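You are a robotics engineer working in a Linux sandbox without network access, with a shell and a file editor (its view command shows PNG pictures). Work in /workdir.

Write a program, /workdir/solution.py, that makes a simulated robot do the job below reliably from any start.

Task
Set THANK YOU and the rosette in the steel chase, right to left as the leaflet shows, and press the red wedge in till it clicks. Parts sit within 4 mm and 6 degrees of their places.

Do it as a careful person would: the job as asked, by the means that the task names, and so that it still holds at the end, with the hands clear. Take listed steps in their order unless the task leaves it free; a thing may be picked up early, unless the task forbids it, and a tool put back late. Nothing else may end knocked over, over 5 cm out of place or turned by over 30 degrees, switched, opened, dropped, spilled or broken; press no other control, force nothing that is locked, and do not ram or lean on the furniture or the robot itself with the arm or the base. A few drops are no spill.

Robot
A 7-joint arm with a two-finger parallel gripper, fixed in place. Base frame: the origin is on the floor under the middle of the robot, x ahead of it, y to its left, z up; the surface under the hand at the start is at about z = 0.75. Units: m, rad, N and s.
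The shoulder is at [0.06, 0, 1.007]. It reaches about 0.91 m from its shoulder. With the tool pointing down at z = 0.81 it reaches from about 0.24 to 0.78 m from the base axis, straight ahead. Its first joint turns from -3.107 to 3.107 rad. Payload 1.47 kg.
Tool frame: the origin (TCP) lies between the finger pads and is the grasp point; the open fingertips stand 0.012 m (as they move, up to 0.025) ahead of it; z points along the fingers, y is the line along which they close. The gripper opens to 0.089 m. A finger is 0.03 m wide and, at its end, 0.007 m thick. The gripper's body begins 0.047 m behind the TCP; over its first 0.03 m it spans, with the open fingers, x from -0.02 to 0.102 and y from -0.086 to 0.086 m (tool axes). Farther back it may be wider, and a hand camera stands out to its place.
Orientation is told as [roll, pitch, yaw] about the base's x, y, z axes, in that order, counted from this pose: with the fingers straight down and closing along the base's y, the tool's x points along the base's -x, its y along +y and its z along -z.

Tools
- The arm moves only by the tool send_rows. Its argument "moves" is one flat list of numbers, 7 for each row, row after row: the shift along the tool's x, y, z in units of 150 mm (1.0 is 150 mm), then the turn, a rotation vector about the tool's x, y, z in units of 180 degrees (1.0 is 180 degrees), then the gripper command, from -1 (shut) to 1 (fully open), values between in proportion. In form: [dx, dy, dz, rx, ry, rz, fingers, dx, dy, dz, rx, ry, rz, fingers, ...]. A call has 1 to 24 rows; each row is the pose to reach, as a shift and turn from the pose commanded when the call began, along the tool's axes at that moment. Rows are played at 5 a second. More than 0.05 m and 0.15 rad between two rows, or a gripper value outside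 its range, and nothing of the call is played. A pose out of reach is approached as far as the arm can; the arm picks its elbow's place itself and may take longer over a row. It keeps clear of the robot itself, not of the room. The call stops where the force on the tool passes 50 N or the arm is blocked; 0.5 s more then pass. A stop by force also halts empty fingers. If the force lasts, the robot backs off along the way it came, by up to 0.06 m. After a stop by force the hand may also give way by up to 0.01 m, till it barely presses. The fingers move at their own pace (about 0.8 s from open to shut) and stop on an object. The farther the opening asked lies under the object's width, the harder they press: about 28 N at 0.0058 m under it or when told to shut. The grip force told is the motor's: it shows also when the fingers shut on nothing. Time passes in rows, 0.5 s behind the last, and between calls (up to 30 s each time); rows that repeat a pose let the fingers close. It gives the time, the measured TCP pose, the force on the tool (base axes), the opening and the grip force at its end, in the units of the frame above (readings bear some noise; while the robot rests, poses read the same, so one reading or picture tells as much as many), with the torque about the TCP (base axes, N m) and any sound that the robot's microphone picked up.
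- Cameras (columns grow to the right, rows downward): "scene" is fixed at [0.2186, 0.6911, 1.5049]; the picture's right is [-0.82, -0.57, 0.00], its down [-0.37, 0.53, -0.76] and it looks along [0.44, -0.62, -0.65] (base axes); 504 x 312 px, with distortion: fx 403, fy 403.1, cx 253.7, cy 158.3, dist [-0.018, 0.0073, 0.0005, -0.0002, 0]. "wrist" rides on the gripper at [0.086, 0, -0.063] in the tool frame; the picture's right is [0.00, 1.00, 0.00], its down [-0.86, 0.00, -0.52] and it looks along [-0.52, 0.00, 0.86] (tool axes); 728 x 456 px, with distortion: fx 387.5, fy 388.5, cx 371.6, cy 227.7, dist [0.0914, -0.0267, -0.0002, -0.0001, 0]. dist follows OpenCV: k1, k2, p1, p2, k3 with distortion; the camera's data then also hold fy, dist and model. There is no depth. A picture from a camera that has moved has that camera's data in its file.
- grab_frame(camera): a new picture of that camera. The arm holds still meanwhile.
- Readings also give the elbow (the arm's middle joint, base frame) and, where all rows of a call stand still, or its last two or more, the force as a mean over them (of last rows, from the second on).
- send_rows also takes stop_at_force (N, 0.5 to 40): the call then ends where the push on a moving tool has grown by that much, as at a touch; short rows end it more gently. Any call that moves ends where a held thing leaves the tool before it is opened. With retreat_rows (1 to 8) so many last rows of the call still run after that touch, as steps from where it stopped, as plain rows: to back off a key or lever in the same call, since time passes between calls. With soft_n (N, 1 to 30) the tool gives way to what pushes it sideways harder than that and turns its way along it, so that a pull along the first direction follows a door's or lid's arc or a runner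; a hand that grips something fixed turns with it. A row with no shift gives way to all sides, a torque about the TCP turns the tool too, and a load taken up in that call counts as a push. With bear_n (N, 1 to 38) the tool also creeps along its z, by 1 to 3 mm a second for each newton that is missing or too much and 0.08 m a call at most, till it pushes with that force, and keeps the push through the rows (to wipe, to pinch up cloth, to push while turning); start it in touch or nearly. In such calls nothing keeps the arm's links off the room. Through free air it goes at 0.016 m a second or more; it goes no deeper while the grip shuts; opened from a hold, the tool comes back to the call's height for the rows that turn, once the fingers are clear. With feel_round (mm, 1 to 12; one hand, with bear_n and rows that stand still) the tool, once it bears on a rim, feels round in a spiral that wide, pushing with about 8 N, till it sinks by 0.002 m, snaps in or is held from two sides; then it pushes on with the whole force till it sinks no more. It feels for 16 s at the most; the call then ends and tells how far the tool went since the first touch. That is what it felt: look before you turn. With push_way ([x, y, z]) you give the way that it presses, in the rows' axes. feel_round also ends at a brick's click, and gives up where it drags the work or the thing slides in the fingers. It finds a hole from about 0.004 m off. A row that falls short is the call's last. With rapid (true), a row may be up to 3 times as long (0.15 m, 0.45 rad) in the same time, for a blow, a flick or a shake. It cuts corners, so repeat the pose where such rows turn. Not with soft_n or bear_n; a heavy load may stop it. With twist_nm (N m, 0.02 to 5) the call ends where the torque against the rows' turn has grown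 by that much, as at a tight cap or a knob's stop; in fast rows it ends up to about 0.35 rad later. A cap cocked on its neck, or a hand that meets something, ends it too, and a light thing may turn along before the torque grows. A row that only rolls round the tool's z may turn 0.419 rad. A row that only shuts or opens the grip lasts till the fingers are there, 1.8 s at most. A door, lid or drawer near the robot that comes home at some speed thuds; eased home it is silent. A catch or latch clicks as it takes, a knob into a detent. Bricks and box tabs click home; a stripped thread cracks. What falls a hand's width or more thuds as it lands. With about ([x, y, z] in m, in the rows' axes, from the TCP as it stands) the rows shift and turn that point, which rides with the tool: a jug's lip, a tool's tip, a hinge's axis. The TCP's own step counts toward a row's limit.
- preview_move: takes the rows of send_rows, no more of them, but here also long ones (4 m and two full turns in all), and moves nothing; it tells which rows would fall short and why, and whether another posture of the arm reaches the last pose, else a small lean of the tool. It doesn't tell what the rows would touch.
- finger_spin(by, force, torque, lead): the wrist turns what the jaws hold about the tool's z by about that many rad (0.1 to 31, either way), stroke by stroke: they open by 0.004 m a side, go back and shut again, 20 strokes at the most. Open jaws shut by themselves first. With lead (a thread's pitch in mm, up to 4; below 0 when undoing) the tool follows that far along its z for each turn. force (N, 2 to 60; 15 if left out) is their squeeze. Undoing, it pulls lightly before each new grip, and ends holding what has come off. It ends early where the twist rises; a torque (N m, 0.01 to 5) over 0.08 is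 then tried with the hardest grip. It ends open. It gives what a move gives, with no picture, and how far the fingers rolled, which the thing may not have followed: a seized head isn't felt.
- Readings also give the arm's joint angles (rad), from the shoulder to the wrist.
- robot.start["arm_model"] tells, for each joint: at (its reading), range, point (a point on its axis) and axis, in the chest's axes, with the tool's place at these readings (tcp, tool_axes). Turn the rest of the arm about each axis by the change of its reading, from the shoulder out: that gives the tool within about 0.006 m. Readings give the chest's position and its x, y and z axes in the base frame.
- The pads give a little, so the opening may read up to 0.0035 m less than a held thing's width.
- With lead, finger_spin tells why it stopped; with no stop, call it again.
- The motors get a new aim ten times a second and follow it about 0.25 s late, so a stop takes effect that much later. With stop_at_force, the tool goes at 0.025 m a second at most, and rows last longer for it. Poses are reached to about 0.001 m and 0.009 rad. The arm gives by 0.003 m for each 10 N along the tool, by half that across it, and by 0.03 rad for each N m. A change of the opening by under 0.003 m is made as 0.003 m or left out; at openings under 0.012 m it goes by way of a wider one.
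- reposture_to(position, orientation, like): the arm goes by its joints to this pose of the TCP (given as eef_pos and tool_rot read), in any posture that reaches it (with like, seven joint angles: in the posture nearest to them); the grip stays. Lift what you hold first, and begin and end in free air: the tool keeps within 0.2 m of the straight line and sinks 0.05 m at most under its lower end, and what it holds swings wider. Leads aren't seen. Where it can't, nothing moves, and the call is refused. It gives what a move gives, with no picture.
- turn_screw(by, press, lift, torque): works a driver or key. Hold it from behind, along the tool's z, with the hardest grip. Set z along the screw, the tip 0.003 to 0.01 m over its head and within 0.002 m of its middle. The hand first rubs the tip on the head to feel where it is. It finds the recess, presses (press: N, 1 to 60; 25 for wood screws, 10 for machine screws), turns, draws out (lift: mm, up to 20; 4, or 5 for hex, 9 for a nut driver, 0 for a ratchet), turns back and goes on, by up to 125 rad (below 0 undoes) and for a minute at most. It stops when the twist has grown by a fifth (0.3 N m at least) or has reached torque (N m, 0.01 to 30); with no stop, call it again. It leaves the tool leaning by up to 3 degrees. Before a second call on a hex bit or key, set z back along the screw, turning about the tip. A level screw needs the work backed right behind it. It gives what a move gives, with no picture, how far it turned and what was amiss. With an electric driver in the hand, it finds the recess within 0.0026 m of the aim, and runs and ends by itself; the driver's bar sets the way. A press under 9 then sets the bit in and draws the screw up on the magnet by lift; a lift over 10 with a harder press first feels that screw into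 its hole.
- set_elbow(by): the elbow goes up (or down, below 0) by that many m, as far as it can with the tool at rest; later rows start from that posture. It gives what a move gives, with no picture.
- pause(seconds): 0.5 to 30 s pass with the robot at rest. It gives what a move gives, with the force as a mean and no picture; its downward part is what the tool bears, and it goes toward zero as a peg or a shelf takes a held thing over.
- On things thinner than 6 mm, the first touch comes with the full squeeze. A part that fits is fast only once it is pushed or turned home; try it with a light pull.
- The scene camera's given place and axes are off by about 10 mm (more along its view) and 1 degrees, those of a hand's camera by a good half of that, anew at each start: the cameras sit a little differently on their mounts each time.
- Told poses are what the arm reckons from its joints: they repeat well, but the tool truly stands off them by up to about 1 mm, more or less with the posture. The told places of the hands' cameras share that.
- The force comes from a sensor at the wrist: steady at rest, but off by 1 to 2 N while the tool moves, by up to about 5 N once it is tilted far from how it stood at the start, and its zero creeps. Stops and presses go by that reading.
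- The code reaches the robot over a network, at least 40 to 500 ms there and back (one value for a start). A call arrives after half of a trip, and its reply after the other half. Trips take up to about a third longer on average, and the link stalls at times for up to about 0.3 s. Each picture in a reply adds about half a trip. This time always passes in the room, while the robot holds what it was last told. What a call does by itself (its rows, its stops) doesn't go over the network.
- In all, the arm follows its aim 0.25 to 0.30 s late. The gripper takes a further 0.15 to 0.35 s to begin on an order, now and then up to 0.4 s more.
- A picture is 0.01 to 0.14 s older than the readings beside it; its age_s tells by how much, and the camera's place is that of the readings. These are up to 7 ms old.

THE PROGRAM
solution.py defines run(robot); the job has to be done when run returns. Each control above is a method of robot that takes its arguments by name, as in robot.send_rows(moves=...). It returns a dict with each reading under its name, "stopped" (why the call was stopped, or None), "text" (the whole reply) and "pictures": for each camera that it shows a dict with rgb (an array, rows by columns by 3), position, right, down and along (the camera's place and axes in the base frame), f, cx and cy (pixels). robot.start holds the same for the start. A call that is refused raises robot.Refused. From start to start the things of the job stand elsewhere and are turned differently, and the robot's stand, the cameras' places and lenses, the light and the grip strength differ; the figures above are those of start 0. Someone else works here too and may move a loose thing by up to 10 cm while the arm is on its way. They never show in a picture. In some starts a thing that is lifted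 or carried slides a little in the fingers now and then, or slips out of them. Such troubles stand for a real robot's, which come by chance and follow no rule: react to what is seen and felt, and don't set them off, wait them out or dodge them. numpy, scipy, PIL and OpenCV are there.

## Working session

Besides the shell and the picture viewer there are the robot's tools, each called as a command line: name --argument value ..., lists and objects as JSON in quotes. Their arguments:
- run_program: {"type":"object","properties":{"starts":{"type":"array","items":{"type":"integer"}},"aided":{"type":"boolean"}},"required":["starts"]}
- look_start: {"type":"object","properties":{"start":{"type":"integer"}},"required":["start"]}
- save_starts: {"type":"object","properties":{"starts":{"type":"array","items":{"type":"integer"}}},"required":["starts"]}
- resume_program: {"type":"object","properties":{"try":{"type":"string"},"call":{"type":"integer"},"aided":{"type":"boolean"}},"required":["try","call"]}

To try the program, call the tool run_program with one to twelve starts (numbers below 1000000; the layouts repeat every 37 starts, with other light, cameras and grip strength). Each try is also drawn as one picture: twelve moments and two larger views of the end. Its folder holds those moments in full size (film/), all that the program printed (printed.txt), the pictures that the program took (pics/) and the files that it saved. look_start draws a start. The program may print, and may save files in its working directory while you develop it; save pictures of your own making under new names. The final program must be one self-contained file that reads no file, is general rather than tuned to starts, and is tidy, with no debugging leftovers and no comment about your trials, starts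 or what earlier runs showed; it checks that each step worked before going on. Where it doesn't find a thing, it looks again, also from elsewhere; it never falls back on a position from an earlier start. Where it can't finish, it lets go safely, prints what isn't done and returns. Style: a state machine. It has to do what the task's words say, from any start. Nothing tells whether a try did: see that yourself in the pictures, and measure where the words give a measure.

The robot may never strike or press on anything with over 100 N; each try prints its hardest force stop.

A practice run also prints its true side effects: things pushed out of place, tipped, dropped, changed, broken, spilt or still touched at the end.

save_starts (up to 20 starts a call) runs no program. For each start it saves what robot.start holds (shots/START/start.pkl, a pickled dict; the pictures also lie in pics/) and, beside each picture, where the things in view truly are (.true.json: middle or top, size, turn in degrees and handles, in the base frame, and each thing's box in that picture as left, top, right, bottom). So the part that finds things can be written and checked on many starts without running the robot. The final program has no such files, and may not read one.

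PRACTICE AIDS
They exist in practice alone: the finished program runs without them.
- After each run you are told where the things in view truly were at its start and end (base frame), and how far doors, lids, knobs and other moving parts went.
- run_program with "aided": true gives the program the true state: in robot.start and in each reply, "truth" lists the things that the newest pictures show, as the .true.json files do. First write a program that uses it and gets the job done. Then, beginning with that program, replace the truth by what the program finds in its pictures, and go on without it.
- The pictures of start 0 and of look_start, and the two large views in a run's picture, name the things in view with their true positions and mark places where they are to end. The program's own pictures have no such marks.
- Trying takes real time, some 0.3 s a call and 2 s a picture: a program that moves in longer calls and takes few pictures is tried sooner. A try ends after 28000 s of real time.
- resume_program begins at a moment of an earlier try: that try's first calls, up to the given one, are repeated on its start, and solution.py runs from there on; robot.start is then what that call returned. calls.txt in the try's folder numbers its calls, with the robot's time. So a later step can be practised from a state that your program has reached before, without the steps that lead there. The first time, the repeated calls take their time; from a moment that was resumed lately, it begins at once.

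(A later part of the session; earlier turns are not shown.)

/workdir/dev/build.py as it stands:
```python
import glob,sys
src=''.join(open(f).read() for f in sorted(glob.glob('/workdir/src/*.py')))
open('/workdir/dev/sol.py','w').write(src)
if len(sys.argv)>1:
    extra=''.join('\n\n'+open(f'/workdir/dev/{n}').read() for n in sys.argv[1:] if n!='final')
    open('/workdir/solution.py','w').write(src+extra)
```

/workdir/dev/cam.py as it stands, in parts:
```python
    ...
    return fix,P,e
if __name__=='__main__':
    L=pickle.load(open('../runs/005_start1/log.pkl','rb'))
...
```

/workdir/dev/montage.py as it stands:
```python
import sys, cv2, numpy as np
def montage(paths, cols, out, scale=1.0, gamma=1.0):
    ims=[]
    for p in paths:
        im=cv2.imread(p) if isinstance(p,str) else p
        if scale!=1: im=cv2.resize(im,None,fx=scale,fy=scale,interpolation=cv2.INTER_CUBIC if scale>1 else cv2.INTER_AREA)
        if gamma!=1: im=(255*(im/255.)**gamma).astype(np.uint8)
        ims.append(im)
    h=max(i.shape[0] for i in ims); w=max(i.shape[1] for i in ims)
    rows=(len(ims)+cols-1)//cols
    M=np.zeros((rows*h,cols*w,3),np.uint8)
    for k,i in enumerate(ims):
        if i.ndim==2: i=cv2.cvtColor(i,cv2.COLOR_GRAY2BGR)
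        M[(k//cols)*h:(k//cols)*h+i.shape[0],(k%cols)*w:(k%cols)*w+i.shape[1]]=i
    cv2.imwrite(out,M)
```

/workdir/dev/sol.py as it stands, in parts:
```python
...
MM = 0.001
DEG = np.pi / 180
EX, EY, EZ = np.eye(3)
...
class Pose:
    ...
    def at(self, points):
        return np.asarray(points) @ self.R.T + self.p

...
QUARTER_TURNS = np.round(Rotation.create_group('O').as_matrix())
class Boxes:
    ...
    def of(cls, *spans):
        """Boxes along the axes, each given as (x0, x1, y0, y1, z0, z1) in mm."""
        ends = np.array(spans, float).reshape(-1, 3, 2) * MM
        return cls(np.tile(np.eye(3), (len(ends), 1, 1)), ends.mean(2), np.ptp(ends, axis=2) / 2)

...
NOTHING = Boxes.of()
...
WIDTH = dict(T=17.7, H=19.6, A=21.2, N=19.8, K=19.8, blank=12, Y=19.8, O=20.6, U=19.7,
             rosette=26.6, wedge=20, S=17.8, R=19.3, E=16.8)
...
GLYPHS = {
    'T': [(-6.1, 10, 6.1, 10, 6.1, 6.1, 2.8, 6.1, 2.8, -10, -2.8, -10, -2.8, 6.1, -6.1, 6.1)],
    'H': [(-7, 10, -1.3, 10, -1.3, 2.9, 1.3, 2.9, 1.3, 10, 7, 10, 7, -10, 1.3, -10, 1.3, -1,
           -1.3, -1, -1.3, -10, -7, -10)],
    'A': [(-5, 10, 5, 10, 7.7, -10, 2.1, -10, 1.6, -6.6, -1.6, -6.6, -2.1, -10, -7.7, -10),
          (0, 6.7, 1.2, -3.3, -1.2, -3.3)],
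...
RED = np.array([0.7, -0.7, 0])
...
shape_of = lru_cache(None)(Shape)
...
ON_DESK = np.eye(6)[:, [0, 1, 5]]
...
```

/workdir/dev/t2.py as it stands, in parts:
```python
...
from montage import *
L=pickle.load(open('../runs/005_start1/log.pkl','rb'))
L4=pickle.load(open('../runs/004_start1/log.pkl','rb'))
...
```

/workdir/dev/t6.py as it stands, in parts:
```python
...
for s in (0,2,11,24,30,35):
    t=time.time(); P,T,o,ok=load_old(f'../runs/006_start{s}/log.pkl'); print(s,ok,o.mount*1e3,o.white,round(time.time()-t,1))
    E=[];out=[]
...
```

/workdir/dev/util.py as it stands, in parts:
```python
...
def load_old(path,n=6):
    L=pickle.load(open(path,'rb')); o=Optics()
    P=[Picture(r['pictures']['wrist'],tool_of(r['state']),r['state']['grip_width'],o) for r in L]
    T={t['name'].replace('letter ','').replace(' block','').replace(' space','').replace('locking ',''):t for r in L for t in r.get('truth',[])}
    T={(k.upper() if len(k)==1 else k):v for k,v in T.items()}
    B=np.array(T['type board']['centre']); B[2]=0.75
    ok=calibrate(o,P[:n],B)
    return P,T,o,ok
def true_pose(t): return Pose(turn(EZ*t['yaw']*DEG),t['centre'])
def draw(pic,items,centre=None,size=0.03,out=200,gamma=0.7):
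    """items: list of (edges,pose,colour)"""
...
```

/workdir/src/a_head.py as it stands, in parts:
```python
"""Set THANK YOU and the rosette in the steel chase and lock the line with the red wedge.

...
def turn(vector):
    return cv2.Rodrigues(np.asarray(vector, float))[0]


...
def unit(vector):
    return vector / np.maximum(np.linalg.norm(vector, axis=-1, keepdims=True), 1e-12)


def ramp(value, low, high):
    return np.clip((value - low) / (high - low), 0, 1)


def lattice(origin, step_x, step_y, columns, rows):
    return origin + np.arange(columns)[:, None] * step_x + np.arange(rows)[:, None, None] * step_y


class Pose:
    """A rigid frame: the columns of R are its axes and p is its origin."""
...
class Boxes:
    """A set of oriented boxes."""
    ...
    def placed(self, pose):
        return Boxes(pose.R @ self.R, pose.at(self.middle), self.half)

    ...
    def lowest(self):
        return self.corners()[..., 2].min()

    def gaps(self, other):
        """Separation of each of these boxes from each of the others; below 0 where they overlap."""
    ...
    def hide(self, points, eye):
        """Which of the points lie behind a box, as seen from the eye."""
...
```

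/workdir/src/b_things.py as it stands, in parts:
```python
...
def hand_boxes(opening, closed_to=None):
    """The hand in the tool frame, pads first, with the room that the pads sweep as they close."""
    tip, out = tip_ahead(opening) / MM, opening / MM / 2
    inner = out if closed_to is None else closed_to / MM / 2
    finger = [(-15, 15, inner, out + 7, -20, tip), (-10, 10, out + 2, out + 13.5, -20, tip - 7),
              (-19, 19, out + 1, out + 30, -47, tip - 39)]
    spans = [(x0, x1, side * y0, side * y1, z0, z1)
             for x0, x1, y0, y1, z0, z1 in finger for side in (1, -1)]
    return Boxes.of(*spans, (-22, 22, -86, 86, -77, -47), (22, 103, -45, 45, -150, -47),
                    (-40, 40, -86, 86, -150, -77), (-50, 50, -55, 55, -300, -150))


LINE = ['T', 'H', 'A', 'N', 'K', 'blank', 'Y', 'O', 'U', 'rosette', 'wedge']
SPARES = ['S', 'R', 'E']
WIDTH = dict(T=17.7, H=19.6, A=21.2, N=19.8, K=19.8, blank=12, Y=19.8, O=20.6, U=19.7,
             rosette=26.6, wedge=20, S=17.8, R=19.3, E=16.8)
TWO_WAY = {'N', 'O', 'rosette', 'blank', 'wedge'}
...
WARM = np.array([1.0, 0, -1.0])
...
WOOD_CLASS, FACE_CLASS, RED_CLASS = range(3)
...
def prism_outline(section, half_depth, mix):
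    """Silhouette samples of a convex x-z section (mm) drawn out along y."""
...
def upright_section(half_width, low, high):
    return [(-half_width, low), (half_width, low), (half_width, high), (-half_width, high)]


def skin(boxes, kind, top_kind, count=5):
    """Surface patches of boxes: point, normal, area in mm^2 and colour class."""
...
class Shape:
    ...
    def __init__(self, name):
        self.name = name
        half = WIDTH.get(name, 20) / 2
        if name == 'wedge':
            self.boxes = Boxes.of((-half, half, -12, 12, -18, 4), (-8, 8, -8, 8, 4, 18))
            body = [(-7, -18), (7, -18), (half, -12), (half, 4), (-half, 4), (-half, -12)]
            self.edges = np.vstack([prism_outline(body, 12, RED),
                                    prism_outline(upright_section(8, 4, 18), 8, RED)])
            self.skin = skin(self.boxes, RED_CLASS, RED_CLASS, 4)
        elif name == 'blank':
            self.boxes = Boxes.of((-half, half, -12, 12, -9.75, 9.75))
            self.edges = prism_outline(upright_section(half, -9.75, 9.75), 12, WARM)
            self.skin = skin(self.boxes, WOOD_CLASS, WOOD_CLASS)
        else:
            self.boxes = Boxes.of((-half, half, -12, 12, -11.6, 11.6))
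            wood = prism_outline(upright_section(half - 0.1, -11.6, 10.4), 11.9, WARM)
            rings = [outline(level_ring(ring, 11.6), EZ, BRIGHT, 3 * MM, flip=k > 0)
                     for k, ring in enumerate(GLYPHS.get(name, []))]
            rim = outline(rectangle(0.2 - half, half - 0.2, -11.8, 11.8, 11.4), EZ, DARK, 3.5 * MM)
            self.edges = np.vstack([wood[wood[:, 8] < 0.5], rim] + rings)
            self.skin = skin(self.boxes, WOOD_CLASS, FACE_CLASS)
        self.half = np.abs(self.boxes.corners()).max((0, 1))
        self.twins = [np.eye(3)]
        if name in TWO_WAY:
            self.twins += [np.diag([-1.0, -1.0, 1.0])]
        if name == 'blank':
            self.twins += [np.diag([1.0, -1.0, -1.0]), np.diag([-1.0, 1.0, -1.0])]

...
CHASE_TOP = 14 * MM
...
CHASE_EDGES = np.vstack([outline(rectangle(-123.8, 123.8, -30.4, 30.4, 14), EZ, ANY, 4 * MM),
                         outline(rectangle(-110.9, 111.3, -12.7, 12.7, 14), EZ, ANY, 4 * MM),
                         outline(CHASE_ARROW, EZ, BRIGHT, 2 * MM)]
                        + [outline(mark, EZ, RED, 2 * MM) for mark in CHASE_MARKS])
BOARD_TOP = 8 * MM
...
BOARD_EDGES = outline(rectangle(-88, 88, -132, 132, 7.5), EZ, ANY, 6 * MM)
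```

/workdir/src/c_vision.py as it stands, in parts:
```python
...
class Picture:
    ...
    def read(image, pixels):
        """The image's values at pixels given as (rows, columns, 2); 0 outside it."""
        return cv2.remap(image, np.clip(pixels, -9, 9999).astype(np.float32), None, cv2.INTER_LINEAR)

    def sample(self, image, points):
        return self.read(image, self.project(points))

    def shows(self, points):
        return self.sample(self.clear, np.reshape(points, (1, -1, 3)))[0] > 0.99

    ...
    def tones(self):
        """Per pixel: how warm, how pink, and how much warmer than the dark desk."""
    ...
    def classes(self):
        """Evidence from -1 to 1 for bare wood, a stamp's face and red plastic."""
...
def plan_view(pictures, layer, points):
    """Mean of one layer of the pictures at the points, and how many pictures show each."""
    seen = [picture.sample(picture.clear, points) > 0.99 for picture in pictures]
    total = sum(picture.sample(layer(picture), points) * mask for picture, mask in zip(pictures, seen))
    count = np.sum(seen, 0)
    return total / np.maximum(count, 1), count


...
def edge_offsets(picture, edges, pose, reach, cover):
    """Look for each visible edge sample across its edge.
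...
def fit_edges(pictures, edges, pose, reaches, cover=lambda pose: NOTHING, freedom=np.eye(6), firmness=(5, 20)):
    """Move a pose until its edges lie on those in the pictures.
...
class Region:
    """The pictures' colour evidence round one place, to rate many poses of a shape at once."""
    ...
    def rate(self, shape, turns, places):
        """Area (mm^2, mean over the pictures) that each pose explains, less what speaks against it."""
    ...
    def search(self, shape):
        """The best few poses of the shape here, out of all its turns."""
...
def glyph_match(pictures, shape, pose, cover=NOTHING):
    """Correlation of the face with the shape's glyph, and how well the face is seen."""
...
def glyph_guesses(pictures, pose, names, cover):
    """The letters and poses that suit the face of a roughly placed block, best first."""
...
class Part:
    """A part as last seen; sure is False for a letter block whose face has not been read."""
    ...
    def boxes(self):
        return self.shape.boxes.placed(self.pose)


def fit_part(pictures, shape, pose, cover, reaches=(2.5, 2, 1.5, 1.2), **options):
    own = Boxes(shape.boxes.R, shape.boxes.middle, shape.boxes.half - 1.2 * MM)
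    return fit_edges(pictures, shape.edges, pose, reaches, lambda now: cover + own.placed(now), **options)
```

View /workdir/dev/m1.png

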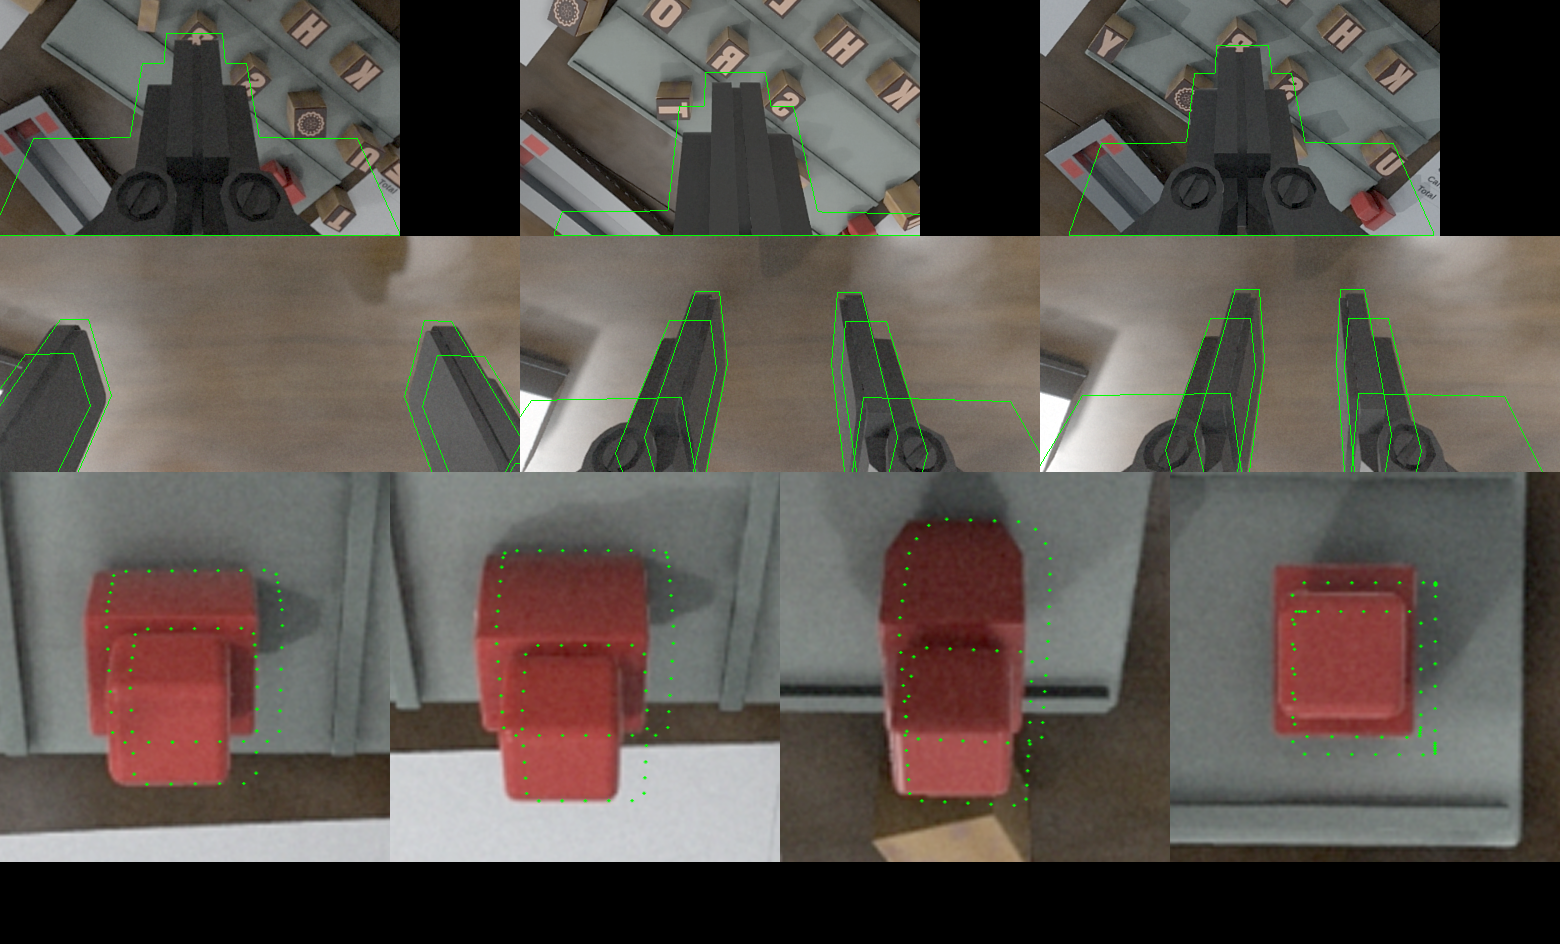

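```bash
cd /workdir/dev; sed -i 's/    return P,T,o,ok/    [p.refresh() for p in P]\n    return P,T,o,ok/' util.py; cat > t7.py <<'EOF'
from util import *
P,T,o,ok=load_old('../runs/005_start1/log.pkl',9)
data=[(P[5:9],true_pose(T['wedge']))]
def mk(x):
    half,hy,sh_,hx,hyy,tz,fx,top=x
    body=[(-fx,-18),(fx,-18),(half,tz),(half,sh_),(-half,sh_),(-half,tz)]
    return np.vstack([prism_outline(body,hy,RED),prism_outline(upright_section(hx,sh_,top),hyy,RED)])
x=np.array([10,12,4,8,8,-12,7,18.]); sh=shape_of('wedge'); V,pose=data[0]
own=Boxes(sh.boxes.R,sh.boxes.middle,sh.boxes.half-1.2*MM)
def f(x,pose): 
    e=mk(x); pose,_=fit_edges(V,e,pose,(2,1.2,1.0),lambda n:own.placed(n))
    r=[edge_offsets(p,e,pose,1.2*MM,own.placed(pose)) for p in V]; off=np.concatenate([a[1] for a in r]); c=np.concatenate([a[2] for a in r])
    return np.mean(ramp(c,2,6)*np.exp(-(off/0.0005)**2)),pose
best,pose=f(x,pose)
for it in range(4):
    for k in range(8):
        for d in (0.8/(it+1),-0.8/(it+1)):
            while True:
                y=x.copy(); y[k]+=d; s,p2=f(y,pose)
                if s>best+1e-3: best,x,pose=s,y,p2
                else: break
    print(x,best,pose.p)
w=[draw(p,[(mk(x),pose,(0,255,0))],pose.p,0.028,390) for p in V]
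montage(w,4,'m1.png')
# widths of blocks from rim
res={}
for s in (0,2,11,24,30,35):
    P,T,o,ok=load_old(f'../runs/006_start{s}/log.pkl')
    for n,tr in T.items():
        if n in WIDTH and tr['tilt']<1 and n!='wedge':
            sh=shape_of(n); p0=true_pose(tr); V=[p for p in P if p.shows(p0.p)[0]]
            pose,sup=fit_part(V,sh,p0,NOTHING); e=sh.edges; row=[]
            for sel in ((e[:,12]==1)&(abs(e[:,3])>.9),(e[:,12]==1)&(abs(e[:,4])>.9),(e[:,12]==1)&(e[:,5]<-.9),(e[:,12]<0)&(abs(e[:,3])>.9),(e[:,12]<0)&(abs(e[:,4])>.9)):
                r=[edge_offsets(p,e[sel],pose,1.2*MM,NOTHING) for p in V] if sel.any() else []
                row.append(np.median(np.concatenate([a[1][a[2]>5] for a in r]))*1e3 if r else 0)
            res.setdefault(n,[]).append(row+[glyph_match(V,sh,pose)[0] if n in GLYPHS else 0,pose.p[2]*1e3-750])
for n,r in res.items(): print(n,np.nanmean(r,0))
EOF
python3 t7.py 2>&1 | grep -v -i warn
```

```text
[ 10.   12.    4.8   8.    7.2 -12.    7.   18. ] 0.615850173513241 [ 0.581 -0.102  0.775]
[ 10.   11.6   5.2   7.6   7.6 -11.6   5.8  17.6] 0.6885412121659241 [ 0.581 -0.102  0.776]
[  9.733  11.867   4.667   7.333   7.6   -11.6     5.8    17.6  ] 0.7498099268213801 [ 0.581 -0.102  0.776]
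[  9.733  11.867   4.667   7.333   7.6   -11.6     5.8    17.6  ] 0.7498099268213801 [ 0.581 -0.102  0.776]
H [ 0.124  0.175 -0.017  0.027 -0.047  0.989 19.153]
A [ 0.024 -0.031 -0.098 -0.239  0.016  0.982 19.269]
K [ 0.068  0.11  -0.071  0.002  0.03   0.987 19.161]
blank [-0.058 -0.161 -0.117  0.     0.     0.    17.063]
U [-0.014  0.137 -0.003  0.069  0.068  0.979 19.146]
rosette [ 0.107  0.133 -0.069 -0.005 -0.176  0.854 18.974]
S [ 0.078  0.092 -0.113 -0.025  0.018  0.958 19.158]
R [-0.106 -0.128 -0.221 -0.1    0.029  0.963 19.223]
E [ 0.122 -0.035 -0.211  0.049  0.003  0.987 19.137]
T [ 0.23   0.04  -0.009 -0.049 -0.049  0.97  19.422]
N [ 0.033  0.144 -0.07   0.041  0.074  0.915 19.157]
Y [ 0.202  0.05  -0.024 -0.077 -0.026  0.973 19.413]
O [ 0.153  0.025 -0.006  0.078 -0.009  0.968 19.249]
```

View /workdir/dev/m1.png

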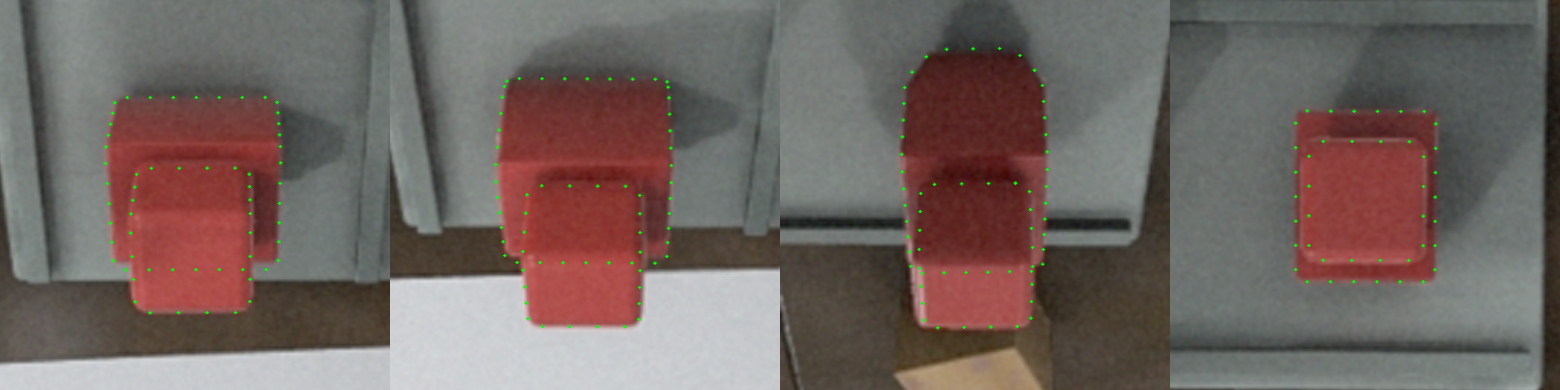

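```bash
cd /workdir/src; python3 - <<'EOF'
s=open('b_things.py').read()
s=s.replace('''Boxes.of((-half, half, -12, 12, -18, 4), (-8, 8, -8, 8, 4, 18))
            body = [(-7, -18), (7, -18), (half, -12), (half, 4), (-half, 4), (-half, -12)]
            self.edges = np.vstack([prism_outline(body, 12, RED),
                                    prism_outline(upright_section(8, 4, 18), 8, RED)])''','''Boxes.of((-half, half, -12, 12, -12, 4.6), (-8, 8, -8, 8, 4.6, 17.8),
                                  (-7, 7, -12, 12, -17.8, -12))
            body = [(-5.8, -17.8), (5.8, -17.8), (half, -11.8), (half, 4.6), (-half, 4.6), (-half, -11.8)]
            self.edges = np.vstack([prism_outline(body, 11.9, RED),
                                    prism_outline(upright_section(7.6, 4.6, 17.5), 7.6, RED)])''')
s=s.replace("rosette=26.6, wedge=20,","rosette=26.6, wedge=19.6,").replace("A=21.2","A=20.9").replace("T=17.7","T=17.8")
s=s.replace("(-10, 10, out + 2, out + 13.5, -20, tip - 7)","(-9, 9, out + 2, out + 13.5, -20, tip - 9)").replace("(-19, 19, out + 1, out + 30, -47, tip - 39)","(-17, 17, out + 1, out + 28, -47, tip - 42)")
open('b_things.py','w').write(s)
EOF
cat > d_find.py <<'EOF'


# ---------------------------------------------------------------- finding things

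PLAN_CORNER = np.array([0.26, -0.44])
PLAN_SIZE = np.array([0.64, 0.96])


def plan_lattice(height, step):
    """Points over the whole work area; columns run along x and rows along y."""
    columns, rows = (PLAN_SIZE / step).round().astype(int)
    return lattice(np.r_[PLAN_CORNER, height], step * EX, step * EY, columns, rows)


def level_pose(place, angle):
    return Pose(turn(EZ * angle), place)


def heading(pose):
    return np.arctan2(pose.R[1, 0], pose.R[0, 0])


def find_board(pictures, desk):
    """The grey-green type board, with x pointing away from the robot."""
    points = plan_lattice(desk + BOARD_TOP, 2 * MM)
    green, _ = plan_view(pictures, lambda picture: ramp(-picture.tones[1], 0.015, 0.035)
                         * (picture.tones[0] < 0.04), points)
    mask = cv2.morphologyEx((green > 0.5).astype(np.uint8), cv2.MORPH_OPEN, np.ones((3, 3)))
    mask = cv2.morphologyEx(mask, cv2.MORPH_CLOSE, np.ones((5, 5)))
    count, labels, stats, _ = cv2.connectedComponentsWithStats(mask)
    for label in sorted(range(1, count), key=lambda k: -stats[k, cv2.CC_STAT_AREA])[:3]:
        (x, y), size, angle = cv2.minAreaRect((points[labels == label][:, :2] / MM).astype(np.float32))
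        if size[0] > size[1]:
            size, angle = size[::-1], angle + 90
        if abs(size[0] - 176) < 40 and abs(size[1] - 264) < 40:
            return level_pose((x * MM, y * MM, desk), ((angle + 90) % 180 - 90) * DEG)
    return None


def find_back_edge(pictures, board):
    """Where the things behind the board begin: a frame on their front line, with x pointing into them."""
    points = board.at(lattice(np.array([94, -120, 10]) * MM, EX * MM, EY * 2 * MM, 70, 120))
    light, count = plan_view(pictures, lambda picture: ramp(picture.tones[2], 1.1, 1.6), points)
    best = (0.12, 103 * MM, 0.0)
    for slope in np.arange(-8, 8.1, 0.5) * DEG:
        shear = np.array([[1, 2 * slope, -120 * slope], [0, 1, 0]])
        strips = cv2.warpAffine(light.astype(np.float32), shear, (70, 120), flags=cv2.WARP_INVERSE_MAP + 1,
                                borderMode=cv2.BORDER_REPLICATE)
        profile = np.median(strips, 0)
        rise = (profile[4:] - profile[:-4]) * (np.maximum.accumulate(profile)[:-4] < 0.3)
        best = max(best, (rise.max(), (96 + rise.argmax()) * MM, slope))
    return board * level_pose((best[1], 0, 0), -best[2])


def chase_pattern(angle, step):
    """What the chase looks like from above: grey rails, red marks and bare desk round it."""
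    local = level_pose((0, 0, 0), angle).local(lattice(-140 * MM * (EX + EY), step * EX, step * EY, 141, 141))
    x, y = local[..., 0] / MM, np.abs(local[..., 1]) / MM
    inside = (np.abs(x) < 123) & (y < 30)
    pattern = 1.0 * (inside & ((y > 13) | (np.abs(x) > 112)))
    pattern[(np.abs(x + 100.5) < 9) & (np.abs(y - 21) < 6)] = 3
    border = (np.abs(x) < 133) & (y < 42) & ~inside
    pattern[border] = -pattern.sum() / border.sum()
    return (pattern / pattern[inside].sum()).astype(np.float32)


def fit_chase(pictures, pose, cover, reaches):
    """The chase's pose, and the lesser of the shares found of its rails' edges and of its marks."""
    pose, support = fit_edges(pictures, CHASE_EDGES, pose, reaches, lambda _: cover, ON_DESK, (10, 5))
    marks = CHASE_EDGES[CHASE_EDGES[:, 12:].any(1)]
    found = [edge_offsets(picture, marks, pose, 2 * MM, cover) for picture in pictures]
    offset, contrast = (np.concatenate([each[k] for each in found]) for k in (1, 2))
    if len(offset) > 15:
        support = min(support, np.mean((np.abs(offset) < 1.5 * MM) & (contrast > 4)))
    return pose, support


def find_chase(pictures, desk):
    step = 2 * MM
    points = plan_lattice(desk + CHASE_TOP, step)
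    look, _ = plan_view(pictures, lambda picture: 1 - 2 * ramp(picture.tones[0], 0.01, 0.06)
                        + 3 * ramp(picture.tones[1], 0.08, 0.16), points)
    look = np.pad(look.astype(np.float32), 70)
    guesses = []
    for angle in np.arange(0, 360, 4) * DEG:
        _, best, _, (column, row) = cv2.minMaxLoc(cv2.matchTemplate(look, chase_pattern(angle, step), cv2.TM_CCORR))
        guesses.append((best, angle, points[row, column] - CHASE_TOP * EZ))
    fits = [fit_chase(pictures, level_pose(place, angle), NOTHING, (6, 5, 3, 2, 1.5))
            for _, angle, place in sorted(guesses, key=lambda guess: -guess[0])[:4]]
    pose, support = max(fits, key=lambda fit: fit[1])
    return pose if support > 0.3 else None


def solid_places(pictures, desk, evidence, allowed):
    """Places that look like the inside of a part from every side, the likeliest first."""
    blurred = {picture: cv2.GaussianBlur(evidence(picture), (0, 0), 1.5) for picture in pictures}
    layers = []
    for height in np.array([7, 12, 17, 22, 30]) * MM:
        points = plan_lattice(desk + height, 2 * MM)
        mean, count = plan_view(pictures, blurred.get, points)
        layers.append(cv2.blur(np.where((count >= 2) & allowed(points), mean, -1).astype(np.float32), (6, 6)))
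    best, level = np.max(layers, 0), np.argmax(layers, 0)
    places = []
    while best.max() > 0.05 and len(places) < 32:
        row, column = np.unravel_index(best.argmax(), best.shape)
        places.append(np.r_[points[row, column, :2] - MM, desk + (7, 12, 17, 22, 30)[level[row, column]] * MM])
        cv2.circle(best, (int(column), int(row)), 8, -1, -1)
    return places


def boxes_of(parts):
    return sum((part.boxes for part in parts), NOTHING)


def rate_part(pictures, name, pose, cover):
    """Fit a named part, and rate it by its edges and, if it shows, by its face."""
    shape = shape_of(name)
    pose, support = fit_part(pictures, shape, pose, cover)
    if name not in GLYPHS:
        return Part(name, pose, support)
    match, seen = glyph_match(pictures, shape, pose, cover)
    match += 0.1 * (name == 'rosette')
    return Part(name, pose, match + 0.3 * support) if match > 0.7 and seen > 0.3 else Part(name, pose, 0.0, False)


def read_block(pictures, region, names, cover):
    """The letter block here, if its face can be read."""
    readings = []
    for rough in region.search(shape_of('block')):
        pose, _ = fit_part(pictures, shape_of('block'), rough, cover, (3, 2.5))
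        for match, name, guess in glyph_guesses(pictures, pose, names, cover)[:3]:
            if match > 0.4:
                readings.append(rate_part(pictures, name, guess, cover))
        if any(reading.merit > 1.05 for reading in readings):
            break
    best = max(readings, key=lambda reading: reading.merit, default=None)
    return best if best and best.sure else None


def explained(region, shape, pose):
    """Share of a shape's silhouette that has its colours, from -1 to 1."""
    return region.rate(shape, pose.R[None], pose.p[None])[0] / (shape.skin[:, 6].sum() / 4)


def fit_plain(pictures, region, name, cover):
    """The best fit of the blank or the wedge here."""
    shape = shape_of(name)
    fits = [rate_part(pictures, name, rough, cover) for rough in region.search(shape)]
    for fit in fits:
        fit.merit = fit.merit + 0.3 * explained(region, shape, fit.pose)
    return max(fits, key=lambda fit: fit.merit)


def rim_evidence(pictures, shape, pose, cover):
    """How well a thin band of rubber round the face, and no bare wood on it, shows in the pictures."""
    x, y = shape.half[:2]
    normals = np.repeat([EX, -EX, EY, -EY, EZ], 5, 0)
    along = np.tile(np.linspace(-0.7, 0.7, 5), 5)[:, None]
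    rim = normals * (x, y, 0) + np.abs(normals[:, [1, 0, 2]]) * (x, y, 0) * along + 11.2 * MM * EZ
    rim[20:] += along[20:] * (x, y, 0)
    total = 0.0
    for picture in pictures:
        slant = np.maximum(normals @ unit(pose.local(picture.eye)), 0)
        slant *= picture.shows(pose.at(rim)) & ~cover.hide(pose.at(rim + normals * MM), picture.eye)
        pink = [picture.sample(picture.tones[1], pose.at(rim - depth * MM * EZ)[None])[0] for depth in (0, 4)]
        band = np.r_[(pink[0] - pink[1])[:20], pink[0][20:] - 0.025]
        total += slant @ np.clip(band, -0.06, 0.06) / 0.06 / 5
    return total / len(pictures)


def fit_unread(pictures, region, names, cover):
    """The best fit here of one of the named letter blocks, going by its outline and rubber rim alone."""
    fits = []
    for rough in region.search(shape_of('block'))[:2]:
        turned = [rough * Pose(quarter) for quarter in QUARTER_TURNS]
        turned.sort(key=lambda pose: -rim_evidence(pictures, shape_of('block'), pose, cover))
        for name, pose in itertools.product(names, turned[:8]):
            shape = shape_of(name)
            plain = shape.edges[shape.edges[:, 12] == WARM[0]]
            pose, support = fit_edges(pictures, plain, pose, (3, 2, 1.5, 1.2), lambda _: cover)
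            merit = support + 0.3 * explained(region, shape, pose) + 0.3 * rim_evidence(pictures, shape, pose, cover)
            fits.append(Part(name, pose, merit, False))
    return max(fits, key=lambda fit: fit.merit)


def find_parts(pictures, desk, allowed, known, fixed):
    """All parts in the pictures apart from the known ones; fixed are other things that hide them."""
    parts = list(known)

    def wanted(names):
        return [name for name in names if all(part.name != name for part in parts)]

    def studies(places):
        for place in places:
            seeing = [picture for picture in pictures if picture.shows(place)[0]]
            if len(seeing) >= 2 and all(np.linalg.norm((part.pose.p - place)[:2]) > 13 * MM for part in parts):
                near = boxes_of(part for part in parts if np.linalg.norm(part.pose.p - place) < 90 * MM)
                yield seeing, Region(seeing, place, near), near + fixed

    def fits_in(part):
        return (part.boxes.lowest() > desk - 4 * MM and allowed(part.pose.p)
                and part.boxes.gaps(boxes_of(parts)).min(initial=1) > -4 * MM)

    def take_best(fits, least):
        best = max(filter(fits_in, fits), key=lambda fit: fit.merit, default=None)
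        if best and best.merit > least:
            parts.append(best)

    places = solid_places(pictures, desk, lambda picture: picture.classes[:2].max(0), allowed)
    for seeing, region, cover in studies(places):
        if wanted(GLYPHS):
            take_best(filter(None, [read_block(seeing, region, wanted(GLYPHS), cover)]), 0.9)
    if wanted(['wedge']):
        red = solid_places(pictures, desk, lambda picture: picture.classes[RED_CLASS], allowed)[:5]
        take_best([fit_plain(seeing, region, 'wedge', cover) for seeing, region, cover in studies(red)], 0.6)
    if wanted(['blank']):
        take_best([fit_plain(seeing, region, 'blank', cover) for seeing, region, cover in studies(places)], 0.55)
    letters = [name for name in LINE if name in GLYPHS]
    for seeing, region, cover in studies(places):
        if wanted(letters):
            take_best([fit_unread(seeing, region, wanted(letters), cover)], 0.55)
    return parts[len(known):]
EOF
cd ../dev; python3 build.py; cat > t8.py <<'EOF'
from util import *
import sys
def report(parts,T):
    o=[]
    for n in LINE+SPARES:
        p=next((p for p in parts if p.name==n),None)
        if p is None: o.append(f'{n}:MISSING'); continue
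        if n not in T: continue
        t=T[n]; tilt=np.degrees(np.arccos(np.clip(p.pose.R[2,2],-1,1)))
        if n=='blank': tilt=min(tilt,180-tilt); tt=min(t['tilt'],180-t['tilt'])
        else: tt=t['tilt']
        d=np.linalg.norm(p.pose.p-t['centre'])*1e3
        dy=(np.degrees(heading(p.pose))-t['yaw']+180)%360-180
        if n in TWO_WAY: dy=(dy+90)%180-90
        bad=d>2.5 or abs(tilt-tt)>4 or (abs(dy)>4 and tt<45)
        if bad or tt>5 or not p.sure or n in('blank','wedge') or p.merit<1.05: o.append(f"{'BAD ' if bad else ''}{n}{'' if p.sure else '?'}:m{p.merit:.2f} d{d:.1f} t{tilt:.0f}/{tt}"+(f' y{dy:.0f}' if tt<45 else ''))
    return ' | '.join(o)
if __name__=='__main__':
  for s in [int(a) for a in sys.argv[1:]] or (0,2,11,24,30,35):
    P,T,o,ok=load_old(f'../runs/006_start{s}/log.pkl'); t=time.time()
    b=find_board(P,0.75); b,sup=fit_edges(P,BOARD_EDGES,b,(8,5,3,1.5),freedom=ON_DESK); be=find_back_edge(P,b)
    c=find_chase(P,0.75)
    print(s,'board',(b.p-T['type board']['centre'])*1e3,'back',b.local(be.p)[0],heading(be)/DEG,T.get('clear hood',{}).get('centre',[0])[0]-b.p[0],'chase',(c.p-T['steel chase']['centre'])*1e3,heading(c)/DEG-T['steel chase']['yaw'],round(time.time()-t,1))
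    t=time.time()
    parts=find_parts(P,0.75,lambda p:be.local(p)[...,0]<-0.003,[],NOTHING)
    print('  ',report(parts,T),round(time.time()-t,1))
EOF
python3 t8.py
```

```text
0 board [-0.157 -0.376 -5.   ] back 0.114 -3.6537070524427717 0.16315720576573323 chase [-0.139 -0.117 -7.   ] -0.5032446123583156 2.1
   BAD blank:m0.91 d1.2 t5/0 y0 | BAD Y?:m1.16 d57.2 t90/90 | BAD O?:m1.18 d57.6 t88/90 | wedge:m0.91 d1.0 t92/90 26.1
2 board [-0.491  0.249 -5.   ] back 0.10600000000000001 1.191882045631538 0.15549145460921798 chase [-0.453  1.598 -7.   ] 0.052128145425768935 1.8
   BAD H:m1.14 d104.1 t1/0 y0 | BAD N:m1.15 d103.9 t1/0 y-0 | BAD blank:m0.68 d1.8 t5/0 y-7 | U:m1.21 d1.3 t26/27 y-0 | rosette:m1.07 d1.0 t21/20 y1 | wedge:m0.91 d2.2 t77/78 13.7
11 board [ 0.436  0.104 -5.   ] back 0.11599999999999992 0.037669811989403015 0.1645640803224928 chase [ 1.653  0.442 -7.   ] 0.05419861146795313 2.0
   T:m1.21 d0.9 t22/22 y0 | BAD H:m1.15 d121.9 t0/0 y176 | A:m1.19 d0.7 t26/26 y1 | BAD N:m1.16 d122.0 t0/0 y6 | blank:m0.86 d1.2 t87/89 | wedge:m0.92 d1.7 t102/101 16.2
24 board [ 0.519  0.76  -5.   ] back 0.11600000000000003 0.06384434505030671 0.1644812283666206 chase [ 1.338  0.553 -7.   ] 0.4260943990477699 2.0
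   N?:m1.28 d1.2 t70/74 | blank:m1.01 d1.3 t1/0 y1 | O:m1.23 d0.3 t23/23 y0 | wedge:m0.94 d1.3 t72/72 18.7
30 board [-0.667 -0.145 -5.   ] back 0.11099999999999997 -1.4745423394199673 -0.6363327883171541 chase [-0.967 -0.421 -7.   ] -0.22138276928436085 1.9
   BAD H:m1.17 d104.2 t0/0 y0 | BAD N:m1.18 d103.9 t0/0 y0 | blank:m0.95 d0.9 t1/0 y-1 | O:m1.23 d0.9 t21/21 y0 | rosette:m1.10 d0.7 t17/17 y-1 | wedge:m0.96 d1.1 t98/99 15.2
35 board [-0.224  1.035 -5.   ] back 0.11600000000000003 0.03496033430337487 0.16522351202874608 chase [ 0.726  0.904 -7.   ] -0.3047399775007449 2.5
   T:m1.21 d0.6 t22/22 y-0 | BAD H:m1.14 d85.4 t0/90 | BAD N?:m1.23 d86.6 t90/0 y-9 | blank:m0.99 d1.2 t1/0 y-0 | wedge:m0.87 d1.7 t90/90 18.3
```

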